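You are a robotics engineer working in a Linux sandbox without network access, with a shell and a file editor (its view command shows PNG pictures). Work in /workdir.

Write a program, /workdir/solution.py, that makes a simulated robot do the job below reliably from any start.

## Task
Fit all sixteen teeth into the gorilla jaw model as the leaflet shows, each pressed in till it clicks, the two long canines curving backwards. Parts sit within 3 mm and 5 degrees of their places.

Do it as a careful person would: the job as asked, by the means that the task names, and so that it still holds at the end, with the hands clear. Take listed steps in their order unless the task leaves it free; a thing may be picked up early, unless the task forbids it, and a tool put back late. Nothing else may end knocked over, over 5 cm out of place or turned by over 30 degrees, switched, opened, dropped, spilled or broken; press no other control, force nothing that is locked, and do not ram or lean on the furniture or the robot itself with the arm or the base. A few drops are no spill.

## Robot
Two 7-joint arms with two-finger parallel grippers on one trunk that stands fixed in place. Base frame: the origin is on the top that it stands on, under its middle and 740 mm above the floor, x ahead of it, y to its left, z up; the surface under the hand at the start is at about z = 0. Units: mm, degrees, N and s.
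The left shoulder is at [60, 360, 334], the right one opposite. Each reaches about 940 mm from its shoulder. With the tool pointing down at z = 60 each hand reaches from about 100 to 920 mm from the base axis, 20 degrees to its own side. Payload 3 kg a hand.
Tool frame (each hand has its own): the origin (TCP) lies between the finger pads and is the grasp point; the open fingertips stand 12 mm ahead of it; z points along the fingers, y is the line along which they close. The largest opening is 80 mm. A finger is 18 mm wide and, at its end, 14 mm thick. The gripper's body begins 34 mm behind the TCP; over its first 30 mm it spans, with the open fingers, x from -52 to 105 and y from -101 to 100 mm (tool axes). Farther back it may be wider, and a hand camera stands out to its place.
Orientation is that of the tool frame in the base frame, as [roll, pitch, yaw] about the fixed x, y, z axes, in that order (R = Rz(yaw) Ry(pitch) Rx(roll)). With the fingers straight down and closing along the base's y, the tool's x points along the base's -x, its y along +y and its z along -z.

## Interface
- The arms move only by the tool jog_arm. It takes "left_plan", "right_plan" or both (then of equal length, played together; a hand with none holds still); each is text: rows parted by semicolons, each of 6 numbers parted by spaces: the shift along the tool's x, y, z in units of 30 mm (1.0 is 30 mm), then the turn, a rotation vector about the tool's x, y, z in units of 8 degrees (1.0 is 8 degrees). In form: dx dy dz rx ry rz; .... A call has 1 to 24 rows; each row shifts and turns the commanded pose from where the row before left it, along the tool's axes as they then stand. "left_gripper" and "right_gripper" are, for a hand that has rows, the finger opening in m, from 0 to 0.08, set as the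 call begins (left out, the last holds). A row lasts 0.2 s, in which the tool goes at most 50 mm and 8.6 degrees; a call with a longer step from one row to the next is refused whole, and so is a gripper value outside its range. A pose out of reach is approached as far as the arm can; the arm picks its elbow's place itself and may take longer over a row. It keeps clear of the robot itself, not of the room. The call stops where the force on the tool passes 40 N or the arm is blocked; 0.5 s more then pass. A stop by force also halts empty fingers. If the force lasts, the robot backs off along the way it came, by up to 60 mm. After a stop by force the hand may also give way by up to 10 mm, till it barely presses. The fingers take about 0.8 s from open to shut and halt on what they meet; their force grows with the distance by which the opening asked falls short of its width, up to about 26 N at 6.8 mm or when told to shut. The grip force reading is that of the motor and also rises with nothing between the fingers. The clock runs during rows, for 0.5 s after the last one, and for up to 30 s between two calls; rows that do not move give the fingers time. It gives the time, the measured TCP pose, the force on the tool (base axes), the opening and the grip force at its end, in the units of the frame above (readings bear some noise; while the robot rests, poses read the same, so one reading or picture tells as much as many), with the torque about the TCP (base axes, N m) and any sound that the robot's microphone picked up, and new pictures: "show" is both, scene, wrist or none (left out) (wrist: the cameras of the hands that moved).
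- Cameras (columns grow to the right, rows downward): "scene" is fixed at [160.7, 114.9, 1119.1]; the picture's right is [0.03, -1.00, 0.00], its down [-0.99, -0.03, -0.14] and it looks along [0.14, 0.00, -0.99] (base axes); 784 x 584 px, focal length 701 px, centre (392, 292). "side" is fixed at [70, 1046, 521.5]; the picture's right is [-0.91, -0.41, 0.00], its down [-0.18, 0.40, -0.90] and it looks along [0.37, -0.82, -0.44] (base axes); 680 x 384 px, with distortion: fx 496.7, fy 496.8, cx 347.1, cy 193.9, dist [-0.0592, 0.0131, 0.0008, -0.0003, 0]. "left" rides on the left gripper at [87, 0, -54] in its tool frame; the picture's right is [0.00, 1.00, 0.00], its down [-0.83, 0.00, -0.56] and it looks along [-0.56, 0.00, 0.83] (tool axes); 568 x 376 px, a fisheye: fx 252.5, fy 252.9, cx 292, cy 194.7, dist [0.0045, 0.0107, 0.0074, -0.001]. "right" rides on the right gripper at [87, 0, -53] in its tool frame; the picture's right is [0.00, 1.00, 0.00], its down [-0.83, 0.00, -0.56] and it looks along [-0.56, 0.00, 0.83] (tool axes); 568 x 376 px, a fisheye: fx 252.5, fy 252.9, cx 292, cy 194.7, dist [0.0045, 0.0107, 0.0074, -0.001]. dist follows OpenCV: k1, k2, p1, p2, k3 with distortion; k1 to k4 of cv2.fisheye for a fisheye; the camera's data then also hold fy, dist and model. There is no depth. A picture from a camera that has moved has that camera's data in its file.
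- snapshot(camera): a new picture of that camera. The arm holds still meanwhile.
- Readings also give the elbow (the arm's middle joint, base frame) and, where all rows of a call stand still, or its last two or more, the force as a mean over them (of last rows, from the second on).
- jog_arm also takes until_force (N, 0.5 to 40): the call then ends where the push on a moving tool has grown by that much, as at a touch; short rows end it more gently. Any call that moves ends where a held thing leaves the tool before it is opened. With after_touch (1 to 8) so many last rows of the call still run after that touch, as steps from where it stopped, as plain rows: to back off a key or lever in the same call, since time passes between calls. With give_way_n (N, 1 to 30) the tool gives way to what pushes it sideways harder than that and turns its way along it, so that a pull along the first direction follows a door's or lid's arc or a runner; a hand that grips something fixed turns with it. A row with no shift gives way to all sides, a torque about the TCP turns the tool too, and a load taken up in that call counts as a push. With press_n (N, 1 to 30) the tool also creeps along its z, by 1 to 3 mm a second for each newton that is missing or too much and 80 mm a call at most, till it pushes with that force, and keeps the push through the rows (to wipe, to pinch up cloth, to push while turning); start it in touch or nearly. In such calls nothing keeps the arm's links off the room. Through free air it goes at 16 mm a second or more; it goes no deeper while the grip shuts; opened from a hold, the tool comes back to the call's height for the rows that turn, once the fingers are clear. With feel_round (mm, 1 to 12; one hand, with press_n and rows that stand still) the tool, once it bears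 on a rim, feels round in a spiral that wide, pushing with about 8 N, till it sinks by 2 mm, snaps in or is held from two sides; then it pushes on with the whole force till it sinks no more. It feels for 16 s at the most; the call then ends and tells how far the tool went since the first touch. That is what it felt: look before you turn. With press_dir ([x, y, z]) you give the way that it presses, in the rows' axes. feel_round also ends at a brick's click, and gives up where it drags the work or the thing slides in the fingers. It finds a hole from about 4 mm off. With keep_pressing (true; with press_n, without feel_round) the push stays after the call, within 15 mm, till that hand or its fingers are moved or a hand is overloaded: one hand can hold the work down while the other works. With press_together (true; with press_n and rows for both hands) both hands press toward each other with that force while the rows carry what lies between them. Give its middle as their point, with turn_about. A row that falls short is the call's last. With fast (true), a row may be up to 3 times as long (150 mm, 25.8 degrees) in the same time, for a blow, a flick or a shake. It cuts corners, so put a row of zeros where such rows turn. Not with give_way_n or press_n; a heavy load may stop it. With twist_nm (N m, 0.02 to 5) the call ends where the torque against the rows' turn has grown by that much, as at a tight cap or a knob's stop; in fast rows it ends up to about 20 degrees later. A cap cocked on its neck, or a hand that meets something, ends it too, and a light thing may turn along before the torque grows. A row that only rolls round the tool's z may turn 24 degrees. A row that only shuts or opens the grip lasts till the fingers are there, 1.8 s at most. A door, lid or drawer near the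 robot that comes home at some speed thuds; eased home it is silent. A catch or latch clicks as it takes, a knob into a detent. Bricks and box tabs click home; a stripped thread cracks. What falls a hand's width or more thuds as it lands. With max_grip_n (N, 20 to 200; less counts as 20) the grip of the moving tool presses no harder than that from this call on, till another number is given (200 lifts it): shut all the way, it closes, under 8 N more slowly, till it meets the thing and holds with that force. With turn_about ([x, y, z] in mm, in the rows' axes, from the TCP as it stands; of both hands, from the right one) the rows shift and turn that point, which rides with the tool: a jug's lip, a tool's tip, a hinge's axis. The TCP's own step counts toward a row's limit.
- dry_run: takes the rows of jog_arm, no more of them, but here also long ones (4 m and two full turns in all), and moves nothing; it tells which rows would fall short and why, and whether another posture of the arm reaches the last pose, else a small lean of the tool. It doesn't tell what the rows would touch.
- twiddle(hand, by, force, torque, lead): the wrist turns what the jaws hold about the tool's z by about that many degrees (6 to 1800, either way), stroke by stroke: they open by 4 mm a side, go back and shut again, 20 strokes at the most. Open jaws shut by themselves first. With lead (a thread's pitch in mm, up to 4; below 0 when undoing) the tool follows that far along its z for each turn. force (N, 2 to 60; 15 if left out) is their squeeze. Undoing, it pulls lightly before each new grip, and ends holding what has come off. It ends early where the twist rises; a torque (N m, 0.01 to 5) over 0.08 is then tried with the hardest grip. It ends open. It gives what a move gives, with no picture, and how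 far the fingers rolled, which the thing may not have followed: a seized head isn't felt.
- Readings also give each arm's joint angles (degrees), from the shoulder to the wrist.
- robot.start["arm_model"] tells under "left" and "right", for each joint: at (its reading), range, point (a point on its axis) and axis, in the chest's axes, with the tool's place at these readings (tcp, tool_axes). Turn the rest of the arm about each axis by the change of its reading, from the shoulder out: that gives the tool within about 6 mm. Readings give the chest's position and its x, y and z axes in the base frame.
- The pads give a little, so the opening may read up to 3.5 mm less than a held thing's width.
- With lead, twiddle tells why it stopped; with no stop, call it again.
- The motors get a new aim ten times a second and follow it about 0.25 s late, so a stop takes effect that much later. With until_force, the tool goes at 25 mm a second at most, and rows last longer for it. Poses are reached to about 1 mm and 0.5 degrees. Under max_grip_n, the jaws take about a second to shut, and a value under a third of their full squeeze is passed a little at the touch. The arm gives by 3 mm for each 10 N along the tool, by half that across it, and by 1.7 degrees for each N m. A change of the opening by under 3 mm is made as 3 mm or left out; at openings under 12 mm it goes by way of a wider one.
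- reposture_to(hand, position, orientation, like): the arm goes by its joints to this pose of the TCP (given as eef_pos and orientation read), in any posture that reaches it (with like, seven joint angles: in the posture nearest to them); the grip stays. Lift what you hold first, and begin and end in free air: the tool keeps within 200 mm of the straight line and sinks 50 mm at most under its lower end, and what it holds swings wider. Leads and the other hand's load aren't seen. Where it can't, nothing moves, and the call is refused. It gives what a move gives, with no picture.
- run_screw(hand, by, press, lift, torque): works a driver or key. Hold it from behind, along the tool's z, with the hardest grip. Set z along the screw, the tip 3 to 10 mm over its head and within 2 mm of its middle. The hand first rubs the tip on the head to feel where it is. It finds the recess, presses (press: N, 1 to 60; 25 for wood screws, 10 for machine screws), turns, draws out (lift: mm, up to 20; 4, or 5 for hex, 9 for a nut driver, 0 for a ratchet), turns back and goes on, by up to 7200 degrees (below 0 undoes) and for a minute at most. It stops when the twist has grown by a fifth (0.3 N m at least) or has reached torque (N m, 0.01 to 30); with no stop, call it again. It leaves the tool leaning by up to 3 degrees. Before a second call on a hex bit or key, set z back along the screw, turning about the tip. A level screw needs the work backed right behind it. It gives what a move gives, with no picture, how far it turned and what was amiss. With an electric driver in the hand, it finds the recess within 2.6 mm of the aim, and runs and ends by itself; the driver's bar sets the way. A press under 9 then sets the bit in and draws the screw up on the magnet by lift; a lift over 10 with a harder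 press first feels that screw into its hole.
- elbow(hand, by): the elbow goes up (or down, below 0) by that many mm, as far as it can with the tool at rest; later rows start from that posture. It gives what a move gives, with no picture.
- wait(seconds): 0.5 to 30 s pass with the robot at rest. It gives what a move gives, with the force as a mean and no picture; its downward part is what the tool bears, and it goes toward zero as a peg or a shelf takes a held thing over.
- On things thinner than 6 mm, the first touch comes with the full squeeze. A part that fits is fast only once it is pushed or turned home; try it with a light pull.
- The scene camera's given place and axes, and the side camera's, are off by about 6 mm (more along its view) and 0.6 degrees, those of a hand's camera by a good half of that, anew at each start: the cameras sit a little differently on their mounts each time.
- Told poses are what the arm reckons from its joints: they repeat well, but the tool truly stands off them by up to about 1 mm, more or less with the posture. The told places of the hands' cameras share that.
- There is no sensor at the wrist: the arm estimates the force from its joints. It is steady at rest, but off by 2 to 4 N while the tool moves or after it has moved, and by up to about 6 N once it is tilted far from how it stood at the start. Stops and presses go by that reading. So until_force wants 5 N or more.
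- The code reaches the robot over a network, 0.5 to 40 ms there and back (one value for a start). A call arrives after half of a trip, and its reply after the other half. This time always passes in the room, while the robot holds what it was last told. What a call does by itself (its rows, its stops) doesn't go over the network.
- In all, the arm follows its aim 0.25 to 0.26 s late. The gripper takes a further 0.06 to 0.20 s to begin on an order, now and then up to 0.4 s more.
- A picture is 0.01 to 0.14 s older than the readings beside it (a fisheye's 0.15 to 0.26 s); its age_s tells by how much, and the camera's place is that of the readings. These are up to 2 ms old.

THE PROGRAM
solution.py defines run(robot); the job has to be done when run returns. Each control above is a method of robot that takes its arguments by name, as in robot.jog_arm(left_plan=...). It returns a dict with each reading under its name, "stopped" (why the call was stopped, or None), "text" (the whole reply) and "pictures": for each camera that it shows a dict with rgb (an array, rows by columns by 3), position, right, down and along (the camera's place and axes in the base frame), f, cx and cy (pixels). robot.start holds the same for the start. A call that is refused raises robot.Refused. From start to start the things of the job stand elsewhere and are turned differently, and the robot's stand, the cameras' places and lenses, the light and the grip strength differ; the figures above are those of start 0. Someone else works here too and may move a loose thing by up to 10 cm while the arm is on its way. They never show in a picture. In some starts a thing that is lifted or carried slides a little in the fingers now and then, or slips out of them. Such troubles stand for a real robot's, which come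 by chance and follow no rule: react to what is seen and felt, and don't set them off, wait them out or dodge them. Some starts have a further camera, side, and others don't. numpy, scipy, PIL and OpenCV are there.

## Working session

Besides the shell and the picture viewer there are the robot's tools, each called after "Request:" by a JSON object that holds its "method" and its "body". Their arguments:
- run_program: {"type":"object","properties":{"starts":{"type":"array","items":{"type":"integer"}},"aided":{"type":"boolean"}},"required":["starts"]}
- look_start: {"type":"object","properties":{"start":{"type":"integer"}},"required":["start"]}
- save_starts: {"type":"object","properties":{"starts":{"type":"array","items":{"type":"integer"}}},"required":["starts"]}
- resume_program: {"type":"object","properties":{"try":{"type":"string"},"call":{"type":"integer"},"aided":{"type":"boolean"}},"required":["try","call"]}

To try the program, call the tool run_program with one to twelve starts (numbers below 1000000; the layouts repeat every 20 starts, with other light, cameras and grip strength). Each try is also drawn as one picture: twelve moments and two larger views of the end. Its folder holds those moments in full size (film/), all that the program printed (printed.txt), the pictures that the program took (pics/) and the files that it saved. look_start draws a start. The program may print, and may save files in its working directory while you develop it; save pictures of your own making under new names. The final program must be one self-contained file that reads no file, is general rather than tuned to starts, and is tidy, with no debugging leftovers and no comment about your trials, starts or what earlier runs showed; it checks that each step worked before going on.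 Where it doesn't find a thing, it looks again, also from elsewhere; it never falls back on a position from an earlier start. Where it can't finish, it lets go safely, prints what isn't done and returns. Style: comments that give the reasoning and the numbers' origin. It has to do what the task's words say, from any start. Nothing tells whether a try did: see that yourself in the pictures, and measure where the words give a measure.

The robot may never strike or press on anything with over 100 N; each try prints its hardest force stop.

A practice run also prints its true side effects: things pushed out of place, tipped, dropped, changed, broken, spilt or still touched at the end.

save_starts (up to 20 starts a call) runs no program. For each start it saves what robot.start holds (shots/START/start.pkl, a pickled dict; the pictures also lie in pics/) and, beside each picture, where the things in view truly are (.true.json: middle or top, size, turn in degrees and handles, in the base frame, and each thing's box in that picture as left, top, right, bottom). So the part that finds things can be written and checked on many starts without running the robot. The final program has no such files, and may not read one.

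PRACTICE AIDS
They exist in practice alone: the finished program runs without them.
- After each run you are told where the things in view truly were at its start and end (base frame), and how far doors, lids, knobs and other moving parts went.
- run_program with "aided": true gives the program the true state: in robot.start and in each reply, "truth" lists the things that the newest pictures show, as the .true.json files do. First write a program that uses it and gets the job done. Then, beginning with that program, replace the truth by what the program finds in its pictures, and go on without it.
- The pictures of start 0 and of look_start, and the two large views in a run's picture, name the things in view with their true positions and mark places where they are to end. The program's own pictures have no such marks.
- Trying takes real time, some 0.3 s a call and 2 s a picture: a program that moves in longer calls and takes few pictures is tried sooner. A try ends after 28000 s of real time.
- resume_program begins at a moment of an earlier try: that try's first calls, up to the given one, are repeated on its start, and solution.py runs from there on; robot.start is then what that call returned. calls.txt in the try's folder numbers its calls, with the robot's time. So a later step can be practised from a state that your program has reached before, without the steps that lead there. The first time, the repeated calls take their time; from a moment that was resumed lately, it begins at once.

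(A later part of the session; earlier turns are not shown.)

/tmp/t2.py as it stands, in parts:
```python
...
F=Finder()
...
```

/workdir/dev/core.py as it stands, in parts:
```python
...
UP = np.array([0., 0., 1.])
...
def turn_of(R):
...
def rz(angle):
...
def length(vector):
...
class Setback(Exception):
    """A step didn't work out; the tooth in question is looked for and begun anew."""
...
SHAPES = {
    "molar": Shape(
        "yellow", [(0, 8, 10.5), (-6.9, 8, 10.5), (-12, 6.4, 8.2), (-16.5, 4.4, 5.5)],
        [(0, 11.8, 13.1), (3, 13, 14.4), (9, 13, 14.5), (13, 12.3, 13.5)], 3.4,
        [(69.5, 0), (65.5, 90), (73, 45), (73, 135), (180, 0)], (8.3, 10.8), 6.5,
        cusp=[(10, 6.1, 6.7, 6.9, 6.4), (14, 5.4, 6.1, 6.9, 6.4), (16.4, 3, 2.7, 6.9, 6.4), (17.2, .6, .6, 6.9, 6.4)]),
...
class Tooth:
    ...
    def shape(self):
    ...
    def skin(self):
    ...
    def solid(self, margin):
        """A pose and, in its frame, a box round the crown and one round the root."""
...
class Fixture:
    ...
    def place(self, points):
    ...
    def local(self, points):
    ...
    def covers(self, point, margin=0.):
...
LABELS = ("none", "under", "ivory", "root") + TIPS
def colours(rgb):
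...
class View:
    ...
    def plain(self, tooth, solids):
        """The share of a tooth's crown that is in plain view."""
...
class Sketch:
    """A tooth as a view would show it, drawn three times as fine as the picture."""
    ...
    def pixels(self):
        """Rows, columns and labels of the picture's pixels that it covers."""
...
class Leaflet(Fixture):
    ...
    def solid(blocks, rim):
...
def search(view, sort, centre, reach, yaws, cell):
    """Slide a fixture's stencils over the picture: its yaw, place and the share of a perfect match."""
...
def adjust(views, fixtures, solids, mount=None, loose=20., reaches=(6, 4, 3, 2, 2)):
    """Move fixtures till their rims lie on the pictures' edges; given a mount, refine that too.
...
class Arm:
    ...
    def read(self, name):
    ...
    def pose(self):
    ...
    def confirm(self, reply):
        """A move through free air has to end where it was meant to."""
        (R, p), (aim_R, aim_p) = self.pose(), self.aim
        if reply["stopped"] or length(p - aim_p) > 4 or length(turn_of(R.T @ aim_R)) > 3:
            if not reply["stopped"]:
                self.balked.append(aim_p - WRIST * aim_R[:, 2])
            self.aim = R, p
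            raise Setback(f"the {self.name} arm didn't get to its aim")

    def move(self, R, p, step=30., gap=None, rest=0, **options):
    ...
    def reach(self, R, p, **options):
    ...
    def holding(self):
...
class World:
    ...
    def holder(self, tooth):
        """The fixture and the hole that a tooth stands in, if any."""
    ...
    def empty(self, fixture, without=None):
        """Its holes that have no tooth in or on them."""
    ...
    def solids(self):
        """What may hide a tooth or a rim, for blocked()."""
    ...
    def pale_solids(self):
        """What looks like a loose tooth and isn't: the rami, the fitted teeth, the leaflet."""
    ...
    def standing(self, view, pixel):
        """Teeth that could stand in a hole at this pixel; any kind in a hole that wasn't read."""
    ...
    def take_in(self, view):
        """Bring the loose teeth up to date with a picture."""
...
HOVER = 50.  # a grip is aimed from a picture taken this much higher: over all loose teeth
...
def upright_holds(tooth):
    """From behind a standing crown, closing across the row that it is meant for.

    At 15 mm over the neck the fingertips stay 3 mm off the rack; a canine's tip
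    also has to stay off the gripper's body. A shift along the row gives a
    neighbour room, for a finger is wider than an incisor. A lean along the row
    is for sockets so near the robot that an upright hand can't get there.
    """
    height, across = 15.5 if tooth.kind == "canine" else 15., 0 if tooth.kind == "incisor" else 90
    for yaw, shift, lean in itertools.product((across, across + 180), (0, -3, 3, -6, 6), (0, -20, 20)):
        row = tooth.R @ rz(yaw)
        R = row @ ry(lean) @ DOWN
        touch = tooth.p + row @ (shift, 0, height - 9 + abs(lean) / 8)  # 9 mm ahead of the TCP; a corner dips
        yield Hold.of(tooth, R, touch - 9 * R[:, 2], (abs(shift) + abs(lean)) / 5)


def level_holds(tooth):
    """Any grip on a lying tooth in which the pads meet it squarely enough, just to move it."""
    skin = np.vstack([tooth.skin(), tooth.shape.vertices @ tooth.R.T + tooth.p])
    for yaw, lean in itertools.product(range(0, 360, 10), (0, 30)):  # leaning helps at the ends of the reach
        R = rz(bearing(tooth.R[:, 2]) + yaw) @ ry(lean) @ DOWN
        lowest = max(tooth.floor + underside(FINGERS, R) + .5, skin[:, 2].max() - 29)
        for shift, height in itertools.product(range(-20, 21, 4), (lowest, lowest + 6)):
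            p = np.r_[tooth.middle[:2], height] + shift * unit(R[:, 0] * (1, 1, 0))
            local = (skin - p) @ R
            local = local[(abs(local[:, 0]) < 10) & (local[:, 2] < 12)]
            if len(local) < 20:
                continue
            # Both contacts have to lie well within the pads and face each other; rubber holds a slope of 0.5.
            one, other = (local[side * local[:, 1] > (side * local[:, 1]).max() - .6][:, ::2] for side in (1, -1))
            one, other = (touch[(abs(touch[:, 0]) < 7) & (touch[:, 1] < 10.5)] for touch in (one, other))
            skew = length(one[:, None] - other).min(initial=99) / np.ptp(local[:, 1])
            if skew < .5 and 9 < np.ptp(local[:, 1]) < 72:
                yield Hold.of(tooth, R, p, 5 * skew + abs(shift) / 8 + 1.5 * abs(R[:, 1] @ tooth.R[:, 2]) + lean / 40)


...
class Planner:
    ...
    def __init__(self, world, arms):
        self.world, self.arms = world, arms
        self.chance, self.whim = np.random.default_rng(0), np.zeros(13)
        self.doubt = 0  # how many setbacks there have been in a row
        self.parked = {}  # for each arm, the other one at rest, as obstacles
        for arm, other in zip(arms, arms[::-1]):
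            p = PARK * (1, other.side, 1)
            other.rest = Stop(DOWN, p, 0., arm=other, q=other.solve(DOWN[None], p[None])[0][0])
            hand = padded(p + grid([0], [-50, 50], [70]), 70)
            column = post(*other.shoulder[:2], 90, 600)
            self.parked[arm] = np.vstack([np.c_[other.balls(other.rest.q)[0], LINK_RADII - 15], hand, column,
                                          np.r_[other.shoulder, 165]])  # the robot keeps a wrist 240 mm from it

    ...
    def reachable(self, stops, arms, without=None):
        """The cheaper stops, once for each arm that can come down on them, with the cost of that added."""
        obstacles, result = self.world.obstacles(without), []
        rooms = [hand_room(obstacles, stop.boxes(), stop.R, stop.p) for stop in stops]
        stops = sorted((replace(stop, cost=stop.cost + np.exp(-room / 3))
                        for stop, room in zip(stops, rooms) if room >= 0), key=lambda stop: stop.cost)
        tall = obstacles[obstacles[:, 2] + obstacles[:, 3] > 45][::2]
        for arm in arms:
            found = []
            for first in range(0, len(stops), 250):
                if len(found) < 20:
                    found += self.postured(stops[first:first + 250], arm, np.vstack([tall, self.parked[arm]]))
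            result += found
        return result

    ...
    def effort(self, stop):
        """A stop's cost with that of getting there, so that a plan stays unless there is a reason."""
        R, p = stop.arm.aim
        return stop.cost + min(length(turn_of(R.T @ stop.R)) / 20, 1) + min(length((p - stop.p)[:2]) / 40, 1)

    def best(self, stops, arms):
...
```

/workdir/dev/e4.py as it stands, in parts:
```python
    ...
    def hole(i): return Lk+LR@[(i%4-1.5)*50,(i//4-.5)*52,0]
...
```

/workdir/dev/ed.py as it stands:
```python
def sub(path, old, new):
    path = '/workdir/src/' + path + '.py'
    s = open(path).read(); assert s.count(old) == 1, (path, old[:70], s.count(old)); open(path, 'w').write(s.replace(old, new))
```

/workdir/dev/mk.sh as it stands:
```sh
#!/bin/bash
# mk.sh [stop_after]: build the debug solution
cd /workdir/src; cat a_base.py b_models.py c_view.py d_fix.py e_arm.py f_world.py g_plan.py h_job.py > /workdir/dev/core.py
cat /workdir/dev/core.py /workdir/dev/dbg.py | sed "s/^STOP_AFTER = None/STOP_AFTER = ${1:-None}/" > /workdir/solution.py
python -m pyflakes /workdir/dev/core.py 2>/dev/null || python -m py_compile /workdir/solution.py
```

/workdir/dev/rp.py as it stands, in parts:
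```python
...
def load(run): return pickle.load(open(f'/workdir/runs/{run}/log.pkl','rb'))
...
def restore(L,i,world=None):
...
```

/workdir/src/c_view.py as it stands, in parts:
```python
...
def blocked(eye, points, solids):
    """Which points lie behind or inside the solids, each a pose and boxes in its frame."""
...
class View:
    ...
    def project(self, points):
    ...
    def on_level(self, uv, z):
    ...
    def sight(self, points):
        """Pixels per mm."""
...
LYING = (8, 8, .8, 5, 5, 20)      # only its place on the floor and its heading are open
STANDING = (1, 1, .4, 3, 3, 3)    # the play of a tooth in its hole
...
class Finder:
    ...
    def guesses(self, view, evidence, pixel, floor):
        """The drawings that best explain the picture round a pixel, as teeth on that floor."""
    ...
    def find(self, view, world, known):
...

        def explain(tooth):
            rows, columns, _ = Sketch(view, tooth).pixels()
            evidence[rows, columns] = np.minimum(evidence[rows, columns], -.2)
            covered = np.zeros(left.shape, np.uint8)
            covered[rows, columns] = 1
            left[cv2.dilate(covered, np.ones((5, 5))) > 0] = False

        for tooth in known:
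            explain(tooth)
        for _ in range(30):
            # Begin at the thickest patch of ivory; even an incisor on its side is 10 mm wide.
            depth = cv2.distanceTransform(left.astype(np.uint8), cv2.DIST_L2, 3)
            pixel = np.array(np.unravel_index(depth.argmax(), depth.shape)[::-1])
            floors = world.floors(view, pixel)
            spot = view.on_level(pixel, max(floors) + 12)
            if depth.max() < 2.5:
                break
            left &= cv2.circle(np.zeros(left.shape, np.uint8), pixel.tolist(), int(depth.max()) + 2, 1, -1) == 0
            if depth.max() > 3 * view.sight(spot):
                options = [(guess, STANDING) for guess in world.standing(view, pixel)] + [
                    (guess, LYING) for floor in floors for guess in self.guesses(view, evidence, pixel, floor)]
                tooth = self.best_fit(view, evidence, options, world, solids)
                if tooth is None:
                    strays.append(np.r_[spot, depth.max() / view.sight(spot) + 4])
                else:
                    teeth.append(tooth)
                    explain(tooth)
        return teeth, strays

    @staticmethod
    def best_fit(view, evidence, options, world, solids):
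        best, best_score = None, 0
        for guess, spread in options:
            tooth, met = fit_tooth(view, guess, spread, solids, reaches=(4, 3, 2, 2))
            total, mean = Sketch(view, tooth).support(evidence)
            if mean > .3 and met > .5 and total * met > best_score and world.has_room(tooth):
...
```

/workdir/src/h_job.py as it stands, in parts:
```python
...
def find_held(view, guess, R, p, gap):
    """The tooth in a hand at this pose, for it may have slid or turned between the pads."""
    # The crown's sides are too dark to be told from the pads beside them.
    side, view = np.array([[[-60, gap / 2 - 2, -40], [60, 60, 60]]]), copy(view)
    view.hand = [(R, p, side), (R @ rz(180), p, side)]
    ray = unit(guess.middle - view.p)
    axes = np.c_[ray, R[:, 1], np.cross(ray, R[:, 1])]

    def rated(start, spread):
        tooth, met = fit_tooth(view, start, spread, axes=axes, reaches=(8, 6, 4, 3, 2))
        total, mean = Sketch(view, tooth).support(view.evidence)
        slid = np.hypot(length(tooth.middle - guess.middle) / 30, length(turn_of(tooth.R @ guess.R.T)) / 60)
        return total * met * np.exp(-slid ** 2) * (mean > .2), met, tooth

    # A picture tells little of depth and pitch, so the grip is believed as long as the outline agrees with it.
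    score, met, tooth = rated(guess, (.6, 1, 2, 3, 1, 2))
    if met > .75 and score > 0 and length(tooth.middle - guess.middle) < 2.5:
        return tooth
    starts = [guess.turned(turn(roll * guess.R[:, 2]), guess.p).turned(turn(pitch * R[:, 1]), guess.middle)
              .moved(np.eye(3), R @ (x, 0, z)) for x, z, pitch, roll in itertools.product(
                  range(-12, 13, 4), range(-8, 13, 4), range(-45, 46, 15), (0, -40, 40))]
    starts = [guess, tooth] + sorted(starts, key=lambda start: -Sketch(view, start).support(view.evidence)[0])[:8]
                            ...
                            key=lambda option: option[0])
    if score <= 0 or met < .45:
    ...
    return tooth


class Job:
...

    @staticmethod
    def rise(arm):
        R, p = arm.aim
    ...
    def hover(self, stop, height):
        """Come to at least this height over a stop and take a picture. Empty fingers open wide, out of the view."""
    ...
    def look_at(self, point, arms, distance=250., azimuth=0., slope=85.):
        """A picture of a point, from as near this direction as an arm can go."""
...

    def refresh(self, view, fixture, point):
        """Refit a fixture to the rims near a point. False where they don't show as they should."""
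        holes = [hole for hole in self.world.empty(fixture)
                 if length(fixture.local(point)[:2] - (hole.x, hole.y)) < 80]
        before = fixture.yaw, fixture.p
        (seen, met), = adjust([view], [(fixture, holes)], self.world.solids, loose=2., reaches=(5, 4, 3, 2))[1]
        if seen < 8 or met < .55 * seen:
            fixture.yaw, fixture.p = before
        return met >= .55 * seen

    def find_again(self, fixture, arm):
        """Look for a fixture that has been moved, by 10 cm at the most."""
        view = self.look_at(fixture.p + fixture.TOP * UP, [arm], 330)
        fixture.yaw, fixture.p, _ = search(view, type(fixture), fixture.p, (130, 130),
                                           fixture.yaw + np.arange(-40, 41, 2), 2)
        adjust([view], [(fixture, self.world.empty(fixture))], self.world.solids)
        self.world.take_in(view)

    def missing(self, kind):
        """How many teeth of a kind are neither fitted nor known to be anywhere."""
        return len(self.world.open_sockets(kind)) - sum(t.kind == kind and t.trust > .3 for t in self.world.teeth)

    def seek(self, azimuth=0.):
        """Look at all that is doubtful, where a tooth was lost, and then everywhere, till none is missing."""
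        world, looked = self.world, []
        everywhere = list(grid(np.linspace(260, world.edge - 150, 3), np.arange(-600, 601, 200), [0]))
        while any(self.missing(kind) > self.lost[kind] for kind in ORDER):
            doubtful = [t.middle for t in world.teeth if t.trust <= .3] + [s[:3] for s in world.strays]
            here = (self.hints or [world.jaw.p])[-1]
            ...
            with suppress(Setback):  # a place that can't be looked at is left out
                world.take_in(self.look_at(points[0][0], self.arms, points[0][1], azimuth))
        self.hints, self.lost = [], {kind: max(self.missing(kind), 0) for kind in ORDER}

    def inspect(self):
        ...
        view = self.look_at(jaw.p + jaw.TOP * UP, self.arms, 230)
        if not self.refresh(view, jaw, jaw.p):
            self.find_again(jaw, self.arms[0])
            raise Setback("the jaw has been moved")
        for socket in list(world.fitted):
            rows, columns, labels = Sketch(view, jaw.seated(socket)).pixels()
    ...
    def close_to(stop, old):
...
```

```bash
cd /workdir && python - <<'E'
import re,glob
for f in sorted(glob.glob('/workdir/runs/017_*/log.txt')):
    T=open(f).read().split('\n== ')
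    for k,b in enumerate(T):
        for m in re.finditer(r'in hand: shift \[(.*?)\] turn \[(.*?)\] support (\S+)(.*)',b):
            s=[float(x) for x in m[1].split()]; t=[float(x) for x in m[2].split()]
            if max(map(abs,s))>2 or max(map(abs,t))>4 or b.startswith('fit canine'): print(f[-15:-8],k-1,b[:14],s,t,m[3],m[4][:40])
E
python - <<'E'
import re,glob
# pressing: how the fits end
import collections
n=collections.Counter()
for f in sorted(glob.glob('/workdir/runs/017_*/log.txt')):
    T=open(f).read().split('\n== ')
    for k,b in enumerate(T):
        if b.startswith(('fit','stand_up')) and 'bring' in b:
            a=b[b.index('bring'):]; st=len(re.findall('stop=stopped',a)); n[b[:3],st]+=1
            if b.startswith('fit'):
                m=re.search(r'F=\[(.*?)\].*heard=snap',a); F=[abs(float(x)) for l in re.findall(r'F=\[(.*?)\]',a) for x in l.split()]
                if max(F)>24: print(f[-15:-8],k-1,b[:14],max(F))
print(n)
E
```

```text
_start1 26 fit incisor mi [1.4, 0.5, 2.7] [0.8, -0.4, -0.6] 0.68   | err=[-0.5  0.7 -0.8] true i tilt=1
_start1 37 fit canine mid [0.4, 0.5, -0.3] [0.5, -0.6, 0.7] 0.90   | err=[ 0.3  0.8 -0.1] true c tilt=1
_start1 40 fit canine mid [3.1, -0.1, 1.9] [-1.3, 1.5, 0.3] 0.91   | err=[ 0.2 -0.2 -0.2] true c tilt=2
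_start1 41 fit canine mid [0.9, 0.1, 0.9] [0.5, -1.0, 1.6] 0.90   | err=[-1.   1.   0.5] true c tilt=2
_start2 39 fit canine mid [0.3, 0.2, -0.2] [-1.0, -0.7, -0.3] 0.91   | err=[-0.3  0.   1.1] true c tilt=1
_start2 41 fit canine mid [0.2, 0.2, -0.5] [-1.1, -1.4, -0.2] 0.92   | err=[-0.7 -0.1  1.3] true c tilt=1
_start3 47 fit canine mid [0.6, 0.7, -1.1] [-0.2, -1.2, 1.5] 0.91   | err=[-0.2  1.   0.8] true c tilt=2
_start4 17 stand_up premo [-2.3, 0.4, 3.1] [1.1, 3.3, 1.6] 0.99   | err=[-0.6  3.  -1.4] true p tilt=13
_start4 40 fit canine mid [0.8, 0.6, -0.3] [-0.0, -1.1, 1.0] 0.88   | err=[-0.1  0.  -0.1] true c tilt=1
_start4 43 fit canine mid [0.8, 0.7, -0.5] [-0.1, -0.8, 1.0] 0.93   | err=[ 0.4 -0.2 -0.1] true c tilt=1
_start5 26 stand_up incis [-2.2, 0.5, 1.8] [-1.7, 0.4, -1.6] 0.20   | err=[-0.2 -1.9 -0.5] true i tilt=6
_start5 36 fit canine mid [1.1, 0.1, -0.3] [0.6, -0.8, -0.4] 0.88   | err=[ 0.6  0.1 -0.2] true c tilt=2
_start5 39 fit canine mid [0.5, 0.5, -0.4] [-0.3, -0.3, -1.1] 0.87   | err=[ 1.6 -0.2  0.4] true c tilt=1
_start6 11 fit molar mid= [-0.6, -0.6, -0.4] [2.2, 6.0, 1.5] 0.61   | err=[-2.7 -0.8  2.5] true m tilt=3
_start6 45 fit canine mid [1.2, 0.6, -0.2] [-0.6, -0.5, -1.7] 0.91   | err=[-0.1  0.5  0. ] true c tilt=2
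_start6 50 fit canine mid [0.7, 0.5, -0.7] [0.9, -0.9, 0.8] 0.92   | err=[-0.3  0.3  0.3] true c tilt=2
_start1 3 fit molar mid= 25.2
_start1 7 fit molar mid= 26.0
_start1 16 fit premolar m 26.5
_start1 41 fit canine mid 26.3
_start2 1 fit molar mid= 25.4
_start2 17 fit premolar m 24.6
_start2 34 fit incisor mi 25.2
_start3 1 fit molar mid= 25.8
_start3 3 fit molar mid= 26.1
_start3 14 fit molar mid= 25.2
_start4 3 fit molar mid= 27.1
_start4 9 fit molar mid= 28.2
_start4 12 fit molar mid= 27.3
_start4 43 fit canine mid 24.6
_start5 8 fit molar mid= 24.8
_start5 14 fit molar mid= 24.4
_start5 27 fit incisor mi 24.2
_start6 3 fit molar mid= 29.0
Counter({('sta', 0): 92, ('fit', 0): 91, ('fit', 1): 3, ('sta', 1): 1})
```

```bash
cd /workdir && b(){ awk -v K=$2 '/^== /{n++} n==K+1' runs/017_start$1/log.txt | grep -o "pic [0-9]*" | tr '\n' ' '; }; b 5 26; b 6 11; b 4 17; python - <<'E'
import re,glob
for f in sorted(glob.glob('/workdir/runs/017_*/log.txt')):
    T=open(f).read()
    print(f[-15:-8],sorted((float(s),int(i)) for i,s in re.findall(r'pic (\d+) \w+\n  in hand:.*support (\S+)',T))[:5])
E
```

```text
pic 64 pic 65 pic 38 pic 39 pic 51 pic 52 _start1 [(0.57, 72), (0.61, 20), (0.63, 24), (0.64, 63), (0.64, 84)]
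_start2 [(0.34, 83), (0.61, 25), (0.67, 67), (0.7, 20), (0.71, 69)]
_start3 [(0.62, 20), (0.62, 24), (0.64, 48), (0.65, 28), (0.66, 33)]
_start4 [(0.5, 74), (0.64, 70), (0.66, 65), (0.69, 76), (0.7, 68)]
_start5 [(0.2, 65), (0.21, 69), (0.64, 74), (0.64, 79), (0.7, 27)]
_start6 [(0.57, 91), (0.58, 67), (0.61, 39), (0.61, 83), (0.62, 72)]
```

```bash
cd /workdir && python dev/t3.py 017_start5:65,69 017_start2:83 017_start4:74 017_start6:39 017_start4:52; cat > /tmp/t.py <<'E'
exec(open('/workdir/dev/rp.py').read().split("if __name__")[0])
np.set_printoptions(precision=2)
for run,i in (('017_start5',65),('017_start5',69),('017_start2',83),('017_start4',74)):
    L=load(run); job,arm,v=restore(L,i); g=Tooth(*L['pics'][i]['held']); R,p=arm.pose(); t=find_held(v,g,R,p,arm.read('finger_gap'))
    r,c,l=Sketch(v,t).pixels(); F=colours(v.rgb)-v.mat
    for k in set(l):
        if k>1: print(run,i,LABELS[k],(l==k).sum(),np.percentile(F[r,c][l==k],[25,50,75],axis=0).T.ravel(),{n:round(float(s[r,c][l==k].mean()),2) for n,s in v.shows.items() if s[r,c][l==k].mean()>.15})
E
python /tmp/t.py
```

```text
65 incisor [-2.2  0.5  1.8] [-1.7  0.4 -1.6] 0.20161611
69 incisor [-0.   0.5 -0.3] [ 0.3 -0.3 -0.5] 0.2076568
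83 incisor [-0.6 -0.1  0.4] [ 0.1  0.2 -0.1] 0.34282392
74 incisor [-0.2 -0.2  0.3] [-0.3  0.3  0.1] 0.50079244
39 molar [-0.6 -0.6 -0.4] [2.2 6.  1.5] 0.6064469
52 premolar [-2.3  0.4  3.1] [1.1 3.3 1.6] 0.9884216
017_start5 65 ivory 1333 [ 0.07  0.09  0.11 -0.    0.01  0.03 -1.59 -1.12 -0.95] {'dark': 0.5, 'ivory': 0.41}
017_start5 65 root 689 [ 0.16  0.17  0.18 -0.19 -0.17 -0.15 -0.99 -0.75 -0.59] {'ivory': 0.21, 'root': 0.65}
017_start5 65 blue 229 [-0.33 -0.25 -0.05  0.37  0.5   0.52 -0.84 -0.8  -0.73] {'rack': 0.15, 'dark': 0.16, 'blue': 0.63}
017_start5 69 ivory 1411 [ 0.08  0.1   0.12 -0.    0.01  0.03 -1.55 -1.08 -0.93] {'dark': 0.49, 'ivory': 0.43}
017_start5 69 root 721 [ 0.16  0.17  0.18 -0.18 -0.17 -0.14 -1.02 -0.77 -0.59] {'ivory': 0.23, 'root': 0.62}
017_start5 69 blue 223 [-0.34 -0.27 -0.03  0.38  0.48  0.52 -0.82 -0.78 -0.71] {'rack': 0.16, 'dark': 0.16, 'blue': 0.63}
017_start2 83 ivory 1734 [ 0.06  0.08  0.11 -0.02 -0.    0.01 -1.32 -0.86 -0.74] {'dark': 0.34, 'ivory': 0.54}
017_start2 83 root 776 [ 0.14  0.17  0.19 -0.19 -0.17 -0.15 -0.87 -0.59 -0.47] {'ivory': 0.2, 'root': 0.66}
017_start2 83 blue 212 [-0.35 -0.28 -0.06  0.43  0.51  0.53 -0.76 -0.73 -0.68] {'blue': 0.7}
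017_start4 74 ivory 1801 [ 0.16  0.18  0.19 -0.01  0.02  0.05 -1.01 -0.76 -0.62] {'dark': 0.28, 'ivory': 0.65}
017_start4 74 root 590 [ 0.24  0.25  0.26 -0.17 -0.15 -0.12 -0.63 -0.46 -0.41] {'root': 0.81}
017_start4 74 blue 174 [-0.3  -0.23 -0.07  0.3   0.45  0.53 -0.78 -0.74 -0.6 ] {'rack': 0.26, 'blue': 0.58}
```

View /workdir/v/o.png

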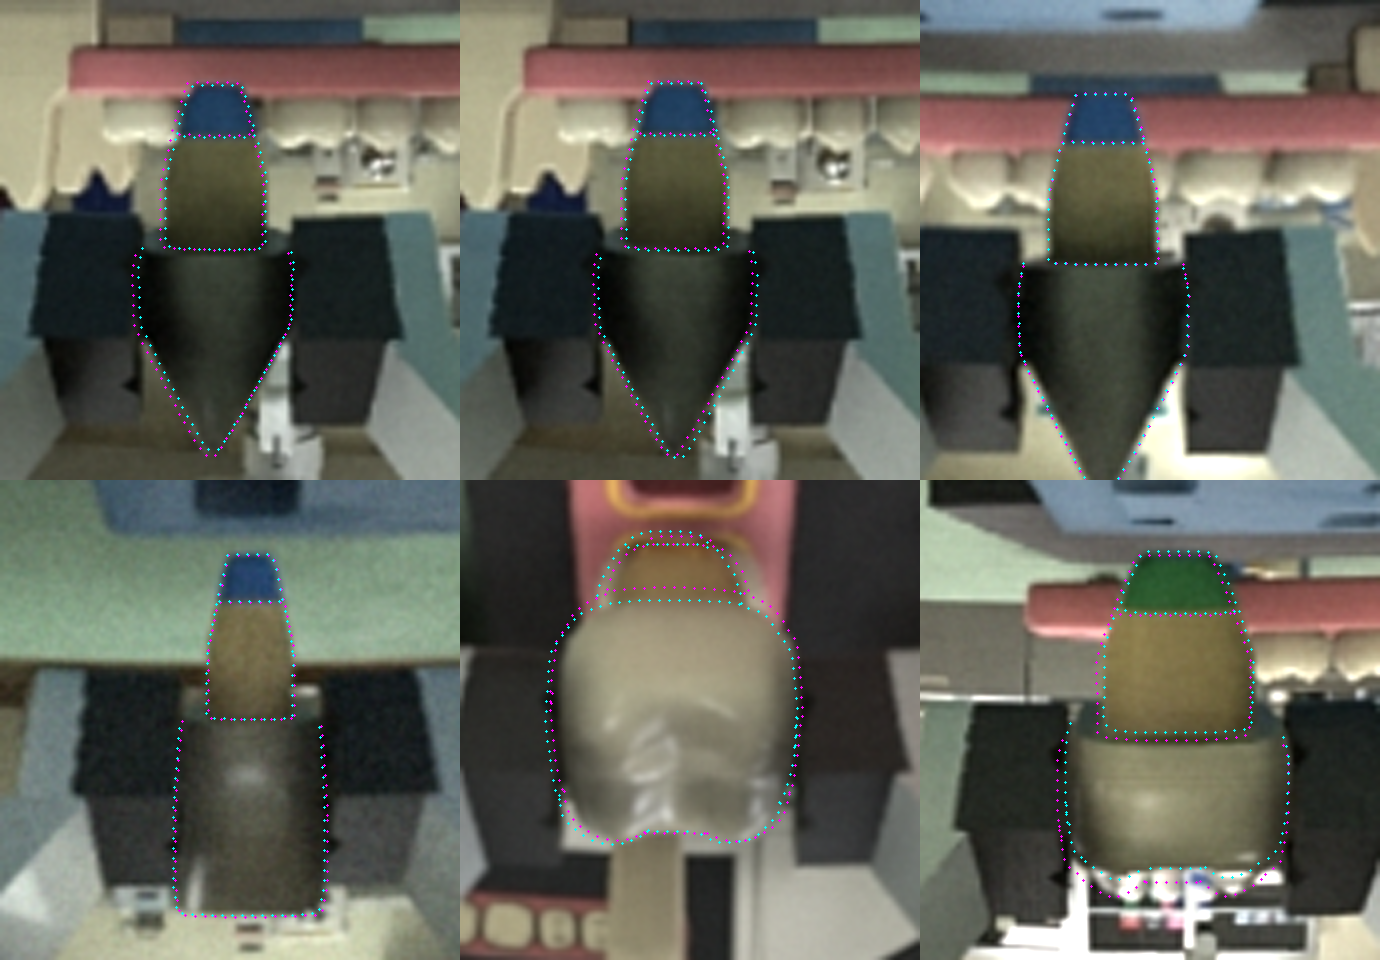

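```bash
cd /workdir && cat > /tmp/e6.py <<'E'
import sys; sys.path.insert(0,'/workdir/dev')
from ed import sub
s=open('/workdir/src/c_view.py').read()
a=s.index('        for tooth in known:\n            explain(tooth)'); b=s.index('    @staticmethod\n    def best_fit')
s=s[:a]+'''        for tooth in known:
            explain(tooth)
        for _ in range(40):
            untried = np.uint8(left)
            for stray in strays:
                cv2.circle(untried, np.int32(view.project(stray[:3])).tolist(), int(stray[3] * view.sight(stray[:3])), 0, -1)
            # Begin at the thickest patch of ivory; even an incisor on its side is 10 mm wide.
            depth = cv2.distanceTransform(untried, cv2.DIST_L2, 3)
            if depth.max() < 2.5:
                break
            pixel = np.array(np.unravel_index(depth.argmax(), depth.shape)[::-1])
            floors = world.floors(view, pixel)
            spot = view.on_level(pixel, max(floors) + 12)
            if depth.max() > 3 * view.sight(spot):
                lying = [t for t in world.teeth if t.tilt >= 30 and blocked(view.p, view.on_level(pixel[None], 0), [t.solid(2)])]
                lying += [guess for floor in floors for guess in self.guesses(view, evidence, pixel, floor)]
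                options = [(guess, STANDING) for guess in world.standing(view, pixel)] + [(t, LYING) for t in lying]
                tooth = self.best_fit(view, evidence, options, world, solids)
                if tooth is None:
                    strays.append(np.r_[spot, depth.max() / view.sight(spot) + 4])
                    continue
                teeth.append(tooth)
                explain(tooth)
                strays = [stray for stray in strays if length(stray[:3] - spot) > 45]  # these may make sense now
            left &= cv2.circle(np.zeros(left.shape, np.uint8), pixel.tolist(), int(depth.max()) + 2, 1, -1) == 0
        return teeth, strays

'''+s[b:]
open('/workdir/src/c_view.py','w').write(s)
sub('g_plan','''            if skew < .5 and 9 < np.ptp(local[:, 1]) < 72:
''','''            if skew < .5 and 9 < np.ptp(local[:, 1]) < widest:
''')
sub('g_plan','''    skin = np.vstack([tooth.skin(), tooth.shape.vertices @ tooth.R.T + tooth.p])
''','''    skin = np.vstack([tooth.skin(), tooth.shape.vertices @ tooth.R.T + tooth.p])
    widest = 31 if tooth.kind == "canine" else 45  # taken by its point, a canine spins out of the fingers
''')
sub('g_plan','(0, -3, 3, -6, 6), (0, -20, 20)','(0, -3, 3, -6.5, 6.5), (0, -20, 20)')
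sub('g_plan','''        self.doubt = 0  # how many setbacks there have been in a row
''','''        self.doubt = 0    # how many setbacks there have been in a row
        self.daring = 0.  # by how much the berths are cut, once a close look has made things surer
''')
sub('g_plan','if room >= 0), key','if room >= -self.daring), key')
sub('g_plan','''        return stop.cost + min(length(turn_of(R.T @ stop.R)) / 20, 1) + min(length((p - stop.p)[:2]) / 40, 1)
''','''        return stop.cost + 2 * min(length(turn_of(R.T @ stop.R)) / 20, 1) + 2 * min(length((p - stop.p)[:2]) / 40, 1)
''')
sub('e_arm','''            raise Setback(f"the {self.name} arm didn't get to its aim")
''','''            raise Setback("the tooth slipped out" if self.load and not self.holding()
                          else f"the {self.name} arm didn't get to its aim")
''')
sub('h_job','''    # The crown's sides are too dark to be told from the pads beside them.
    side, view = np.array([[[-60, gap / 2 - 2, -40], [60, 60, 60]]]), copy(view)
    view.hand = [(R, p, side), (R @ rz(180), p, side)]
''','''    # In the fingers' shade a crown may look black, and its sides can't be told from the pads.
    side, view = np.array([[[-60, gap / 2 - 2, -40], [60, 60, 60]]]), copy(view)
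    view.hand, view.evidence = [(R, p, side), (R @ rz(180), p, side)], view.evidence + view.shows["dark"][..., None]
''')
s=open('/workdir/src/h_job.py').read()
a=s.index('    def refresh(self'); b=s.index('    def missing(')
s=s[:a]+'''    def refresh(self, view, fixture, point):
        """Refit a fixture to its rims near a point. False where they don't show as they should."""
        holes = [hole for hole in self.world.empty(fixture)
                 if length(fixture.local(point)[:2] - (hole.x, hole.y)) < 90]
        before = fixture.yaw, fixture.p
        (seen, met), = adjust([view], [(fixture, holes)], self.world.solids, loose=2., reaches=(5, 4, 3, 2))[1]
        if seen < 8 or met < .55 * seen:
            fixture.yaw, fixture.p = before
        return seen < 8 or met >= .55 * seen

    def find_again(self, fixture, arms):
        """Look for a fixture that seems to have been moved, by 10 cm at the most. True if it has been."""
        view, before = self.look_at(fixture.p + fixture.TOP * UP, arms, 330), fixture.place(fixture.BLOCKS[0])
        if not self.refresh(view, fixture, fixture.p):
            fixture.yaw, fixture.p, _ = search(view, type(fixture), fixture.p, (130, 130),
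                                               fixture.yaw + np.arange(-40, 41, 2), 2)
            adjust([view], [(fixture, self.world.empty(fixture))], self.world.solids)
        self.world.take_in(view)
        return length(fixture.place(fixture.BLOCKS[0]) - before).max() > 4

    def follow(self, view, point, arms):
        """Keep up with the fixtures near a point: they are light, and a finger or somebody may have moved them."""
        lost = [fixture for fixture in self.world.fixtures
                if fixture.covers(point, 45) and not self.refresh(view, fixture, point)]
        if any([self.find_again(fixture, arms) for fixture in lost]):
            raise Setback("a rack or the jaw has been moved")

'''+s[b:]
open('/workdir/src/h_job.py','w').write(s)
sub('h_job','''                world.take_in(self.look_at(points[0][0], self.arms, points[0][1], azimuth))
''','''                point, distance = points[0]
                view = self.look_at(point, self.arms, distance, azimuth)
                self.follow(view, point, self.arms)
                world.take_in(view)
''')
sub('h_job','''        if not self.refresh(view, jaw, jaw.p):
            self.find_again(jaw, self.arms[0])
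            raise Setback("the jaw has been moved")
''','''        self.follow(view, jaw.p, self.arms)
''')
E
python /tmp/e6.py; grep -n "def hover" -A12 src/h_job.py | head -5
```

```text
66:    def hover(self, stop, height):
67-        """Come to at least this height over a stop and take a picture. Empty fingers open wide, out of the view."""
68-        self.travel(stop)
69-        gap = None if stop.arm.load else 80.
70-        boxes = hand_boxes(0, gap or stop.gap)
```

```bash
cd /workdir && cat > /tmp/e7.py <<'E'
import sys; sys.path.insert(0,'/workdir/dev')
from ed import sub
sub('h_job','''    def follow(self, view, point, arms):
        """Keep up with the fixtures near a point: they are light, and a finger or somebody may have moved them."""
        lost = [fixture for fixture in self.world.fixtures
                if fixture.covers(point, 45) and not self.refresh(view, fixture, point)]
        if any([self.find_again(fixture, arms) for fixture in lost]):
''','''    def follow(self, view, point, search_lost=True):
        """Keep up with the fixtures near a point: they are light, and a finger or somebody may have moved them."""
        lost = [fixture for fixture in self.world.fixtures
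                if fixture.covers(point, 45) and not self.refresh(view, fixture, point)]
        if search_lost and any([self.find_again(fixture, self.arms) for fixture in lost]):
''')
sub('h_job','self.follow(view, point, self.arms)','self.follow(view, point)')
sub('h_job','self.follow(view, jaw.p, self.arms)','self.follow(view, jaw.p)')
sub('h_job','''    def close_to(stop, old):
        return (stop.arm is old.arm and length((stop.p - old.p)[:2]) < 15
                and length(turn_of(stop.R.T @ old.R)) < 20)
''','''    def is_over(stop):
        R, p = stop.arm.aim
        return length((stop.p - p)[:2]) < 15 and length(turn_of(stop.R.T @ R)) < 20
''')
sub('h_job','''        for _ in range(3):
            arm, tooth, old = stop.arm, stop.tooth, stop
            view, fixture = self.hover(stop, HOVER), world.holder(tooth)[0]
            if fixture and not self.refresh(view, fixture, tooth.p):
                self.find_again(fixture, arm)
                raise Setback("a rack or the jaw has been moved")
''','''        for look in range(4):
            tooth, view = stop.tooth, self.hover(stop, HOVER)
            self.follow(view, tooth.p, search_lost=look == 0)
''')
sub('h_job','''            same = [t for t in world.teeth if length(t.middle - tooth.middle) < 20 and t.trust > .4]
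            if not same or same[0].kind != tooth.kind:
''','''            same = [t for t in world.teeth
                    if t.kind == tooth.kind and length(t.middle - tooth.middle) < 14 and t.trust > .3]
            if not same:
''')
sub('h_job','''            stop = min(plan(same[0]), key=self.planner.effort, default=None)
''','''            self.planner.daring = 1.
            stop = min(plan(same[0]), key=self.planner.effort, default=None)
''')
sub('h_job','''            if self.close_to(stop, old):
                arm.reach(stop.R, np.r_[stop.p[:2], arm.aim[1][2]], gap=stop.gap, rest=4)
''','''            if self.is_over(stop):
                stop.arm.reach(stop.R, np.r_[stop.p[:2], stop.arm.aim[1][2]], gap=stop.gap, rest=4)
''')
sub('h_job','''            view, old = self.hover(stop, 25 + SHAPES[kind].depth - stop.drop), stop
''','''            view = self.hover(stop, 25 + SHAPES[kind].depth - stop.drop)
''')
sub('h_job','''            aimed = self.refresh(view, stop.fixture, stop.tooth.p)
            if not aimed:
                self.find_again(stop.fixture, arm)
            stop = self.planner.best(list(targets(hold)), [arm])
            if aimed and stop and self.close_to(stop, old):
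''','''            if not self.refresh(view, stop.fixture, stop.tooth.p):
                self.find_again(stop.fixture, [arm])
            stop = self.planner.best(list(targets(hold)), [arm])
            if stop and self.is_over(stop):
''')
sub('h_job','''        """Make the best move for this kind. False where there is none."""
''','''        """Make the best move for this kind. False where there is none."""
        self.planner.daring = 0.
''')
E
python /tmp/e7.py; dev/mk.sh; cat > dev/t8.py <<'E'
exec(open('/workdir/dev/rp.py').read().split("if __name__")[0])
# false alarms of follow(), and re-finding in approach
n=0
for run in sys.argv[1:]:
    L=load(run); out=[]; miss=[]
    for i,d in enumerate(L['pics']):
        if d['cam']=='scene' or not ('approach' in d['where'] or 'seek' in d['where']): continue
        job,arm,v=restore(L,i); w=job.world
        if 'approach' in d['where']:
            if not w.teeth: continue
            t=min(w.teeth,key=lambda t:length(t.middle-arm.aim[1]+50*UP)); pt=t.p
        else: t=None; pt=v.on_level(v.centre,10)
        for f in w.fixtures:
            if f.covers(pt,45):
                n+=1; p0=f.p
                if not job.refresh(v,f,pt): out.append(f'{i}{type(f).__name__[0]}')
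                elif length(f.p-p0)>3: out.append(f'{i}{type(f).__name__[0]}~{length(f.p-p0):.0f}')
        if t is not None:
            if v.plain(t, w.solids() + w.pale_solids()) > .6: t.trust=0
            w.take_in(v)
            if not [u for u in w.teeth if u.kind==t.kind and length(u.middle-t.middle)<14 and u.trust>.3]: miss.append(i)
    print(run,n,' '.join(out),'| missed',miss)
E
time python dev/t8.py 017_start{1,2,3,4,5,6}
```

```text
017_start1 30  | missed []
017_start2 60  | missed []
017_start3 137 66R 115R 117R~9 137R 138R 139R 140R 141R 142R 143R 144R 145R 146R 151R~9 154R 159R 168R | missed [66, 102, 137, 138, 139, 140, 141, 142, 143, 144, 145]
017_start4 197 79R~7 80R 81R 82R 83R 84R 85R 89R 90R 112R 113R 114R 136R 151R 152R 153R | missed [80, 82, 84, 89, 113, 152]
017_start5 222  | missed []
017_start6 276 105J | missed [99]
real	2m49.069s
user	2m52.274s
sys	0m1.009s
```

```bash
cd /workdir && python dev/rp.py 017_start3 66,89,92 3 1
```

```text
(no output)
```

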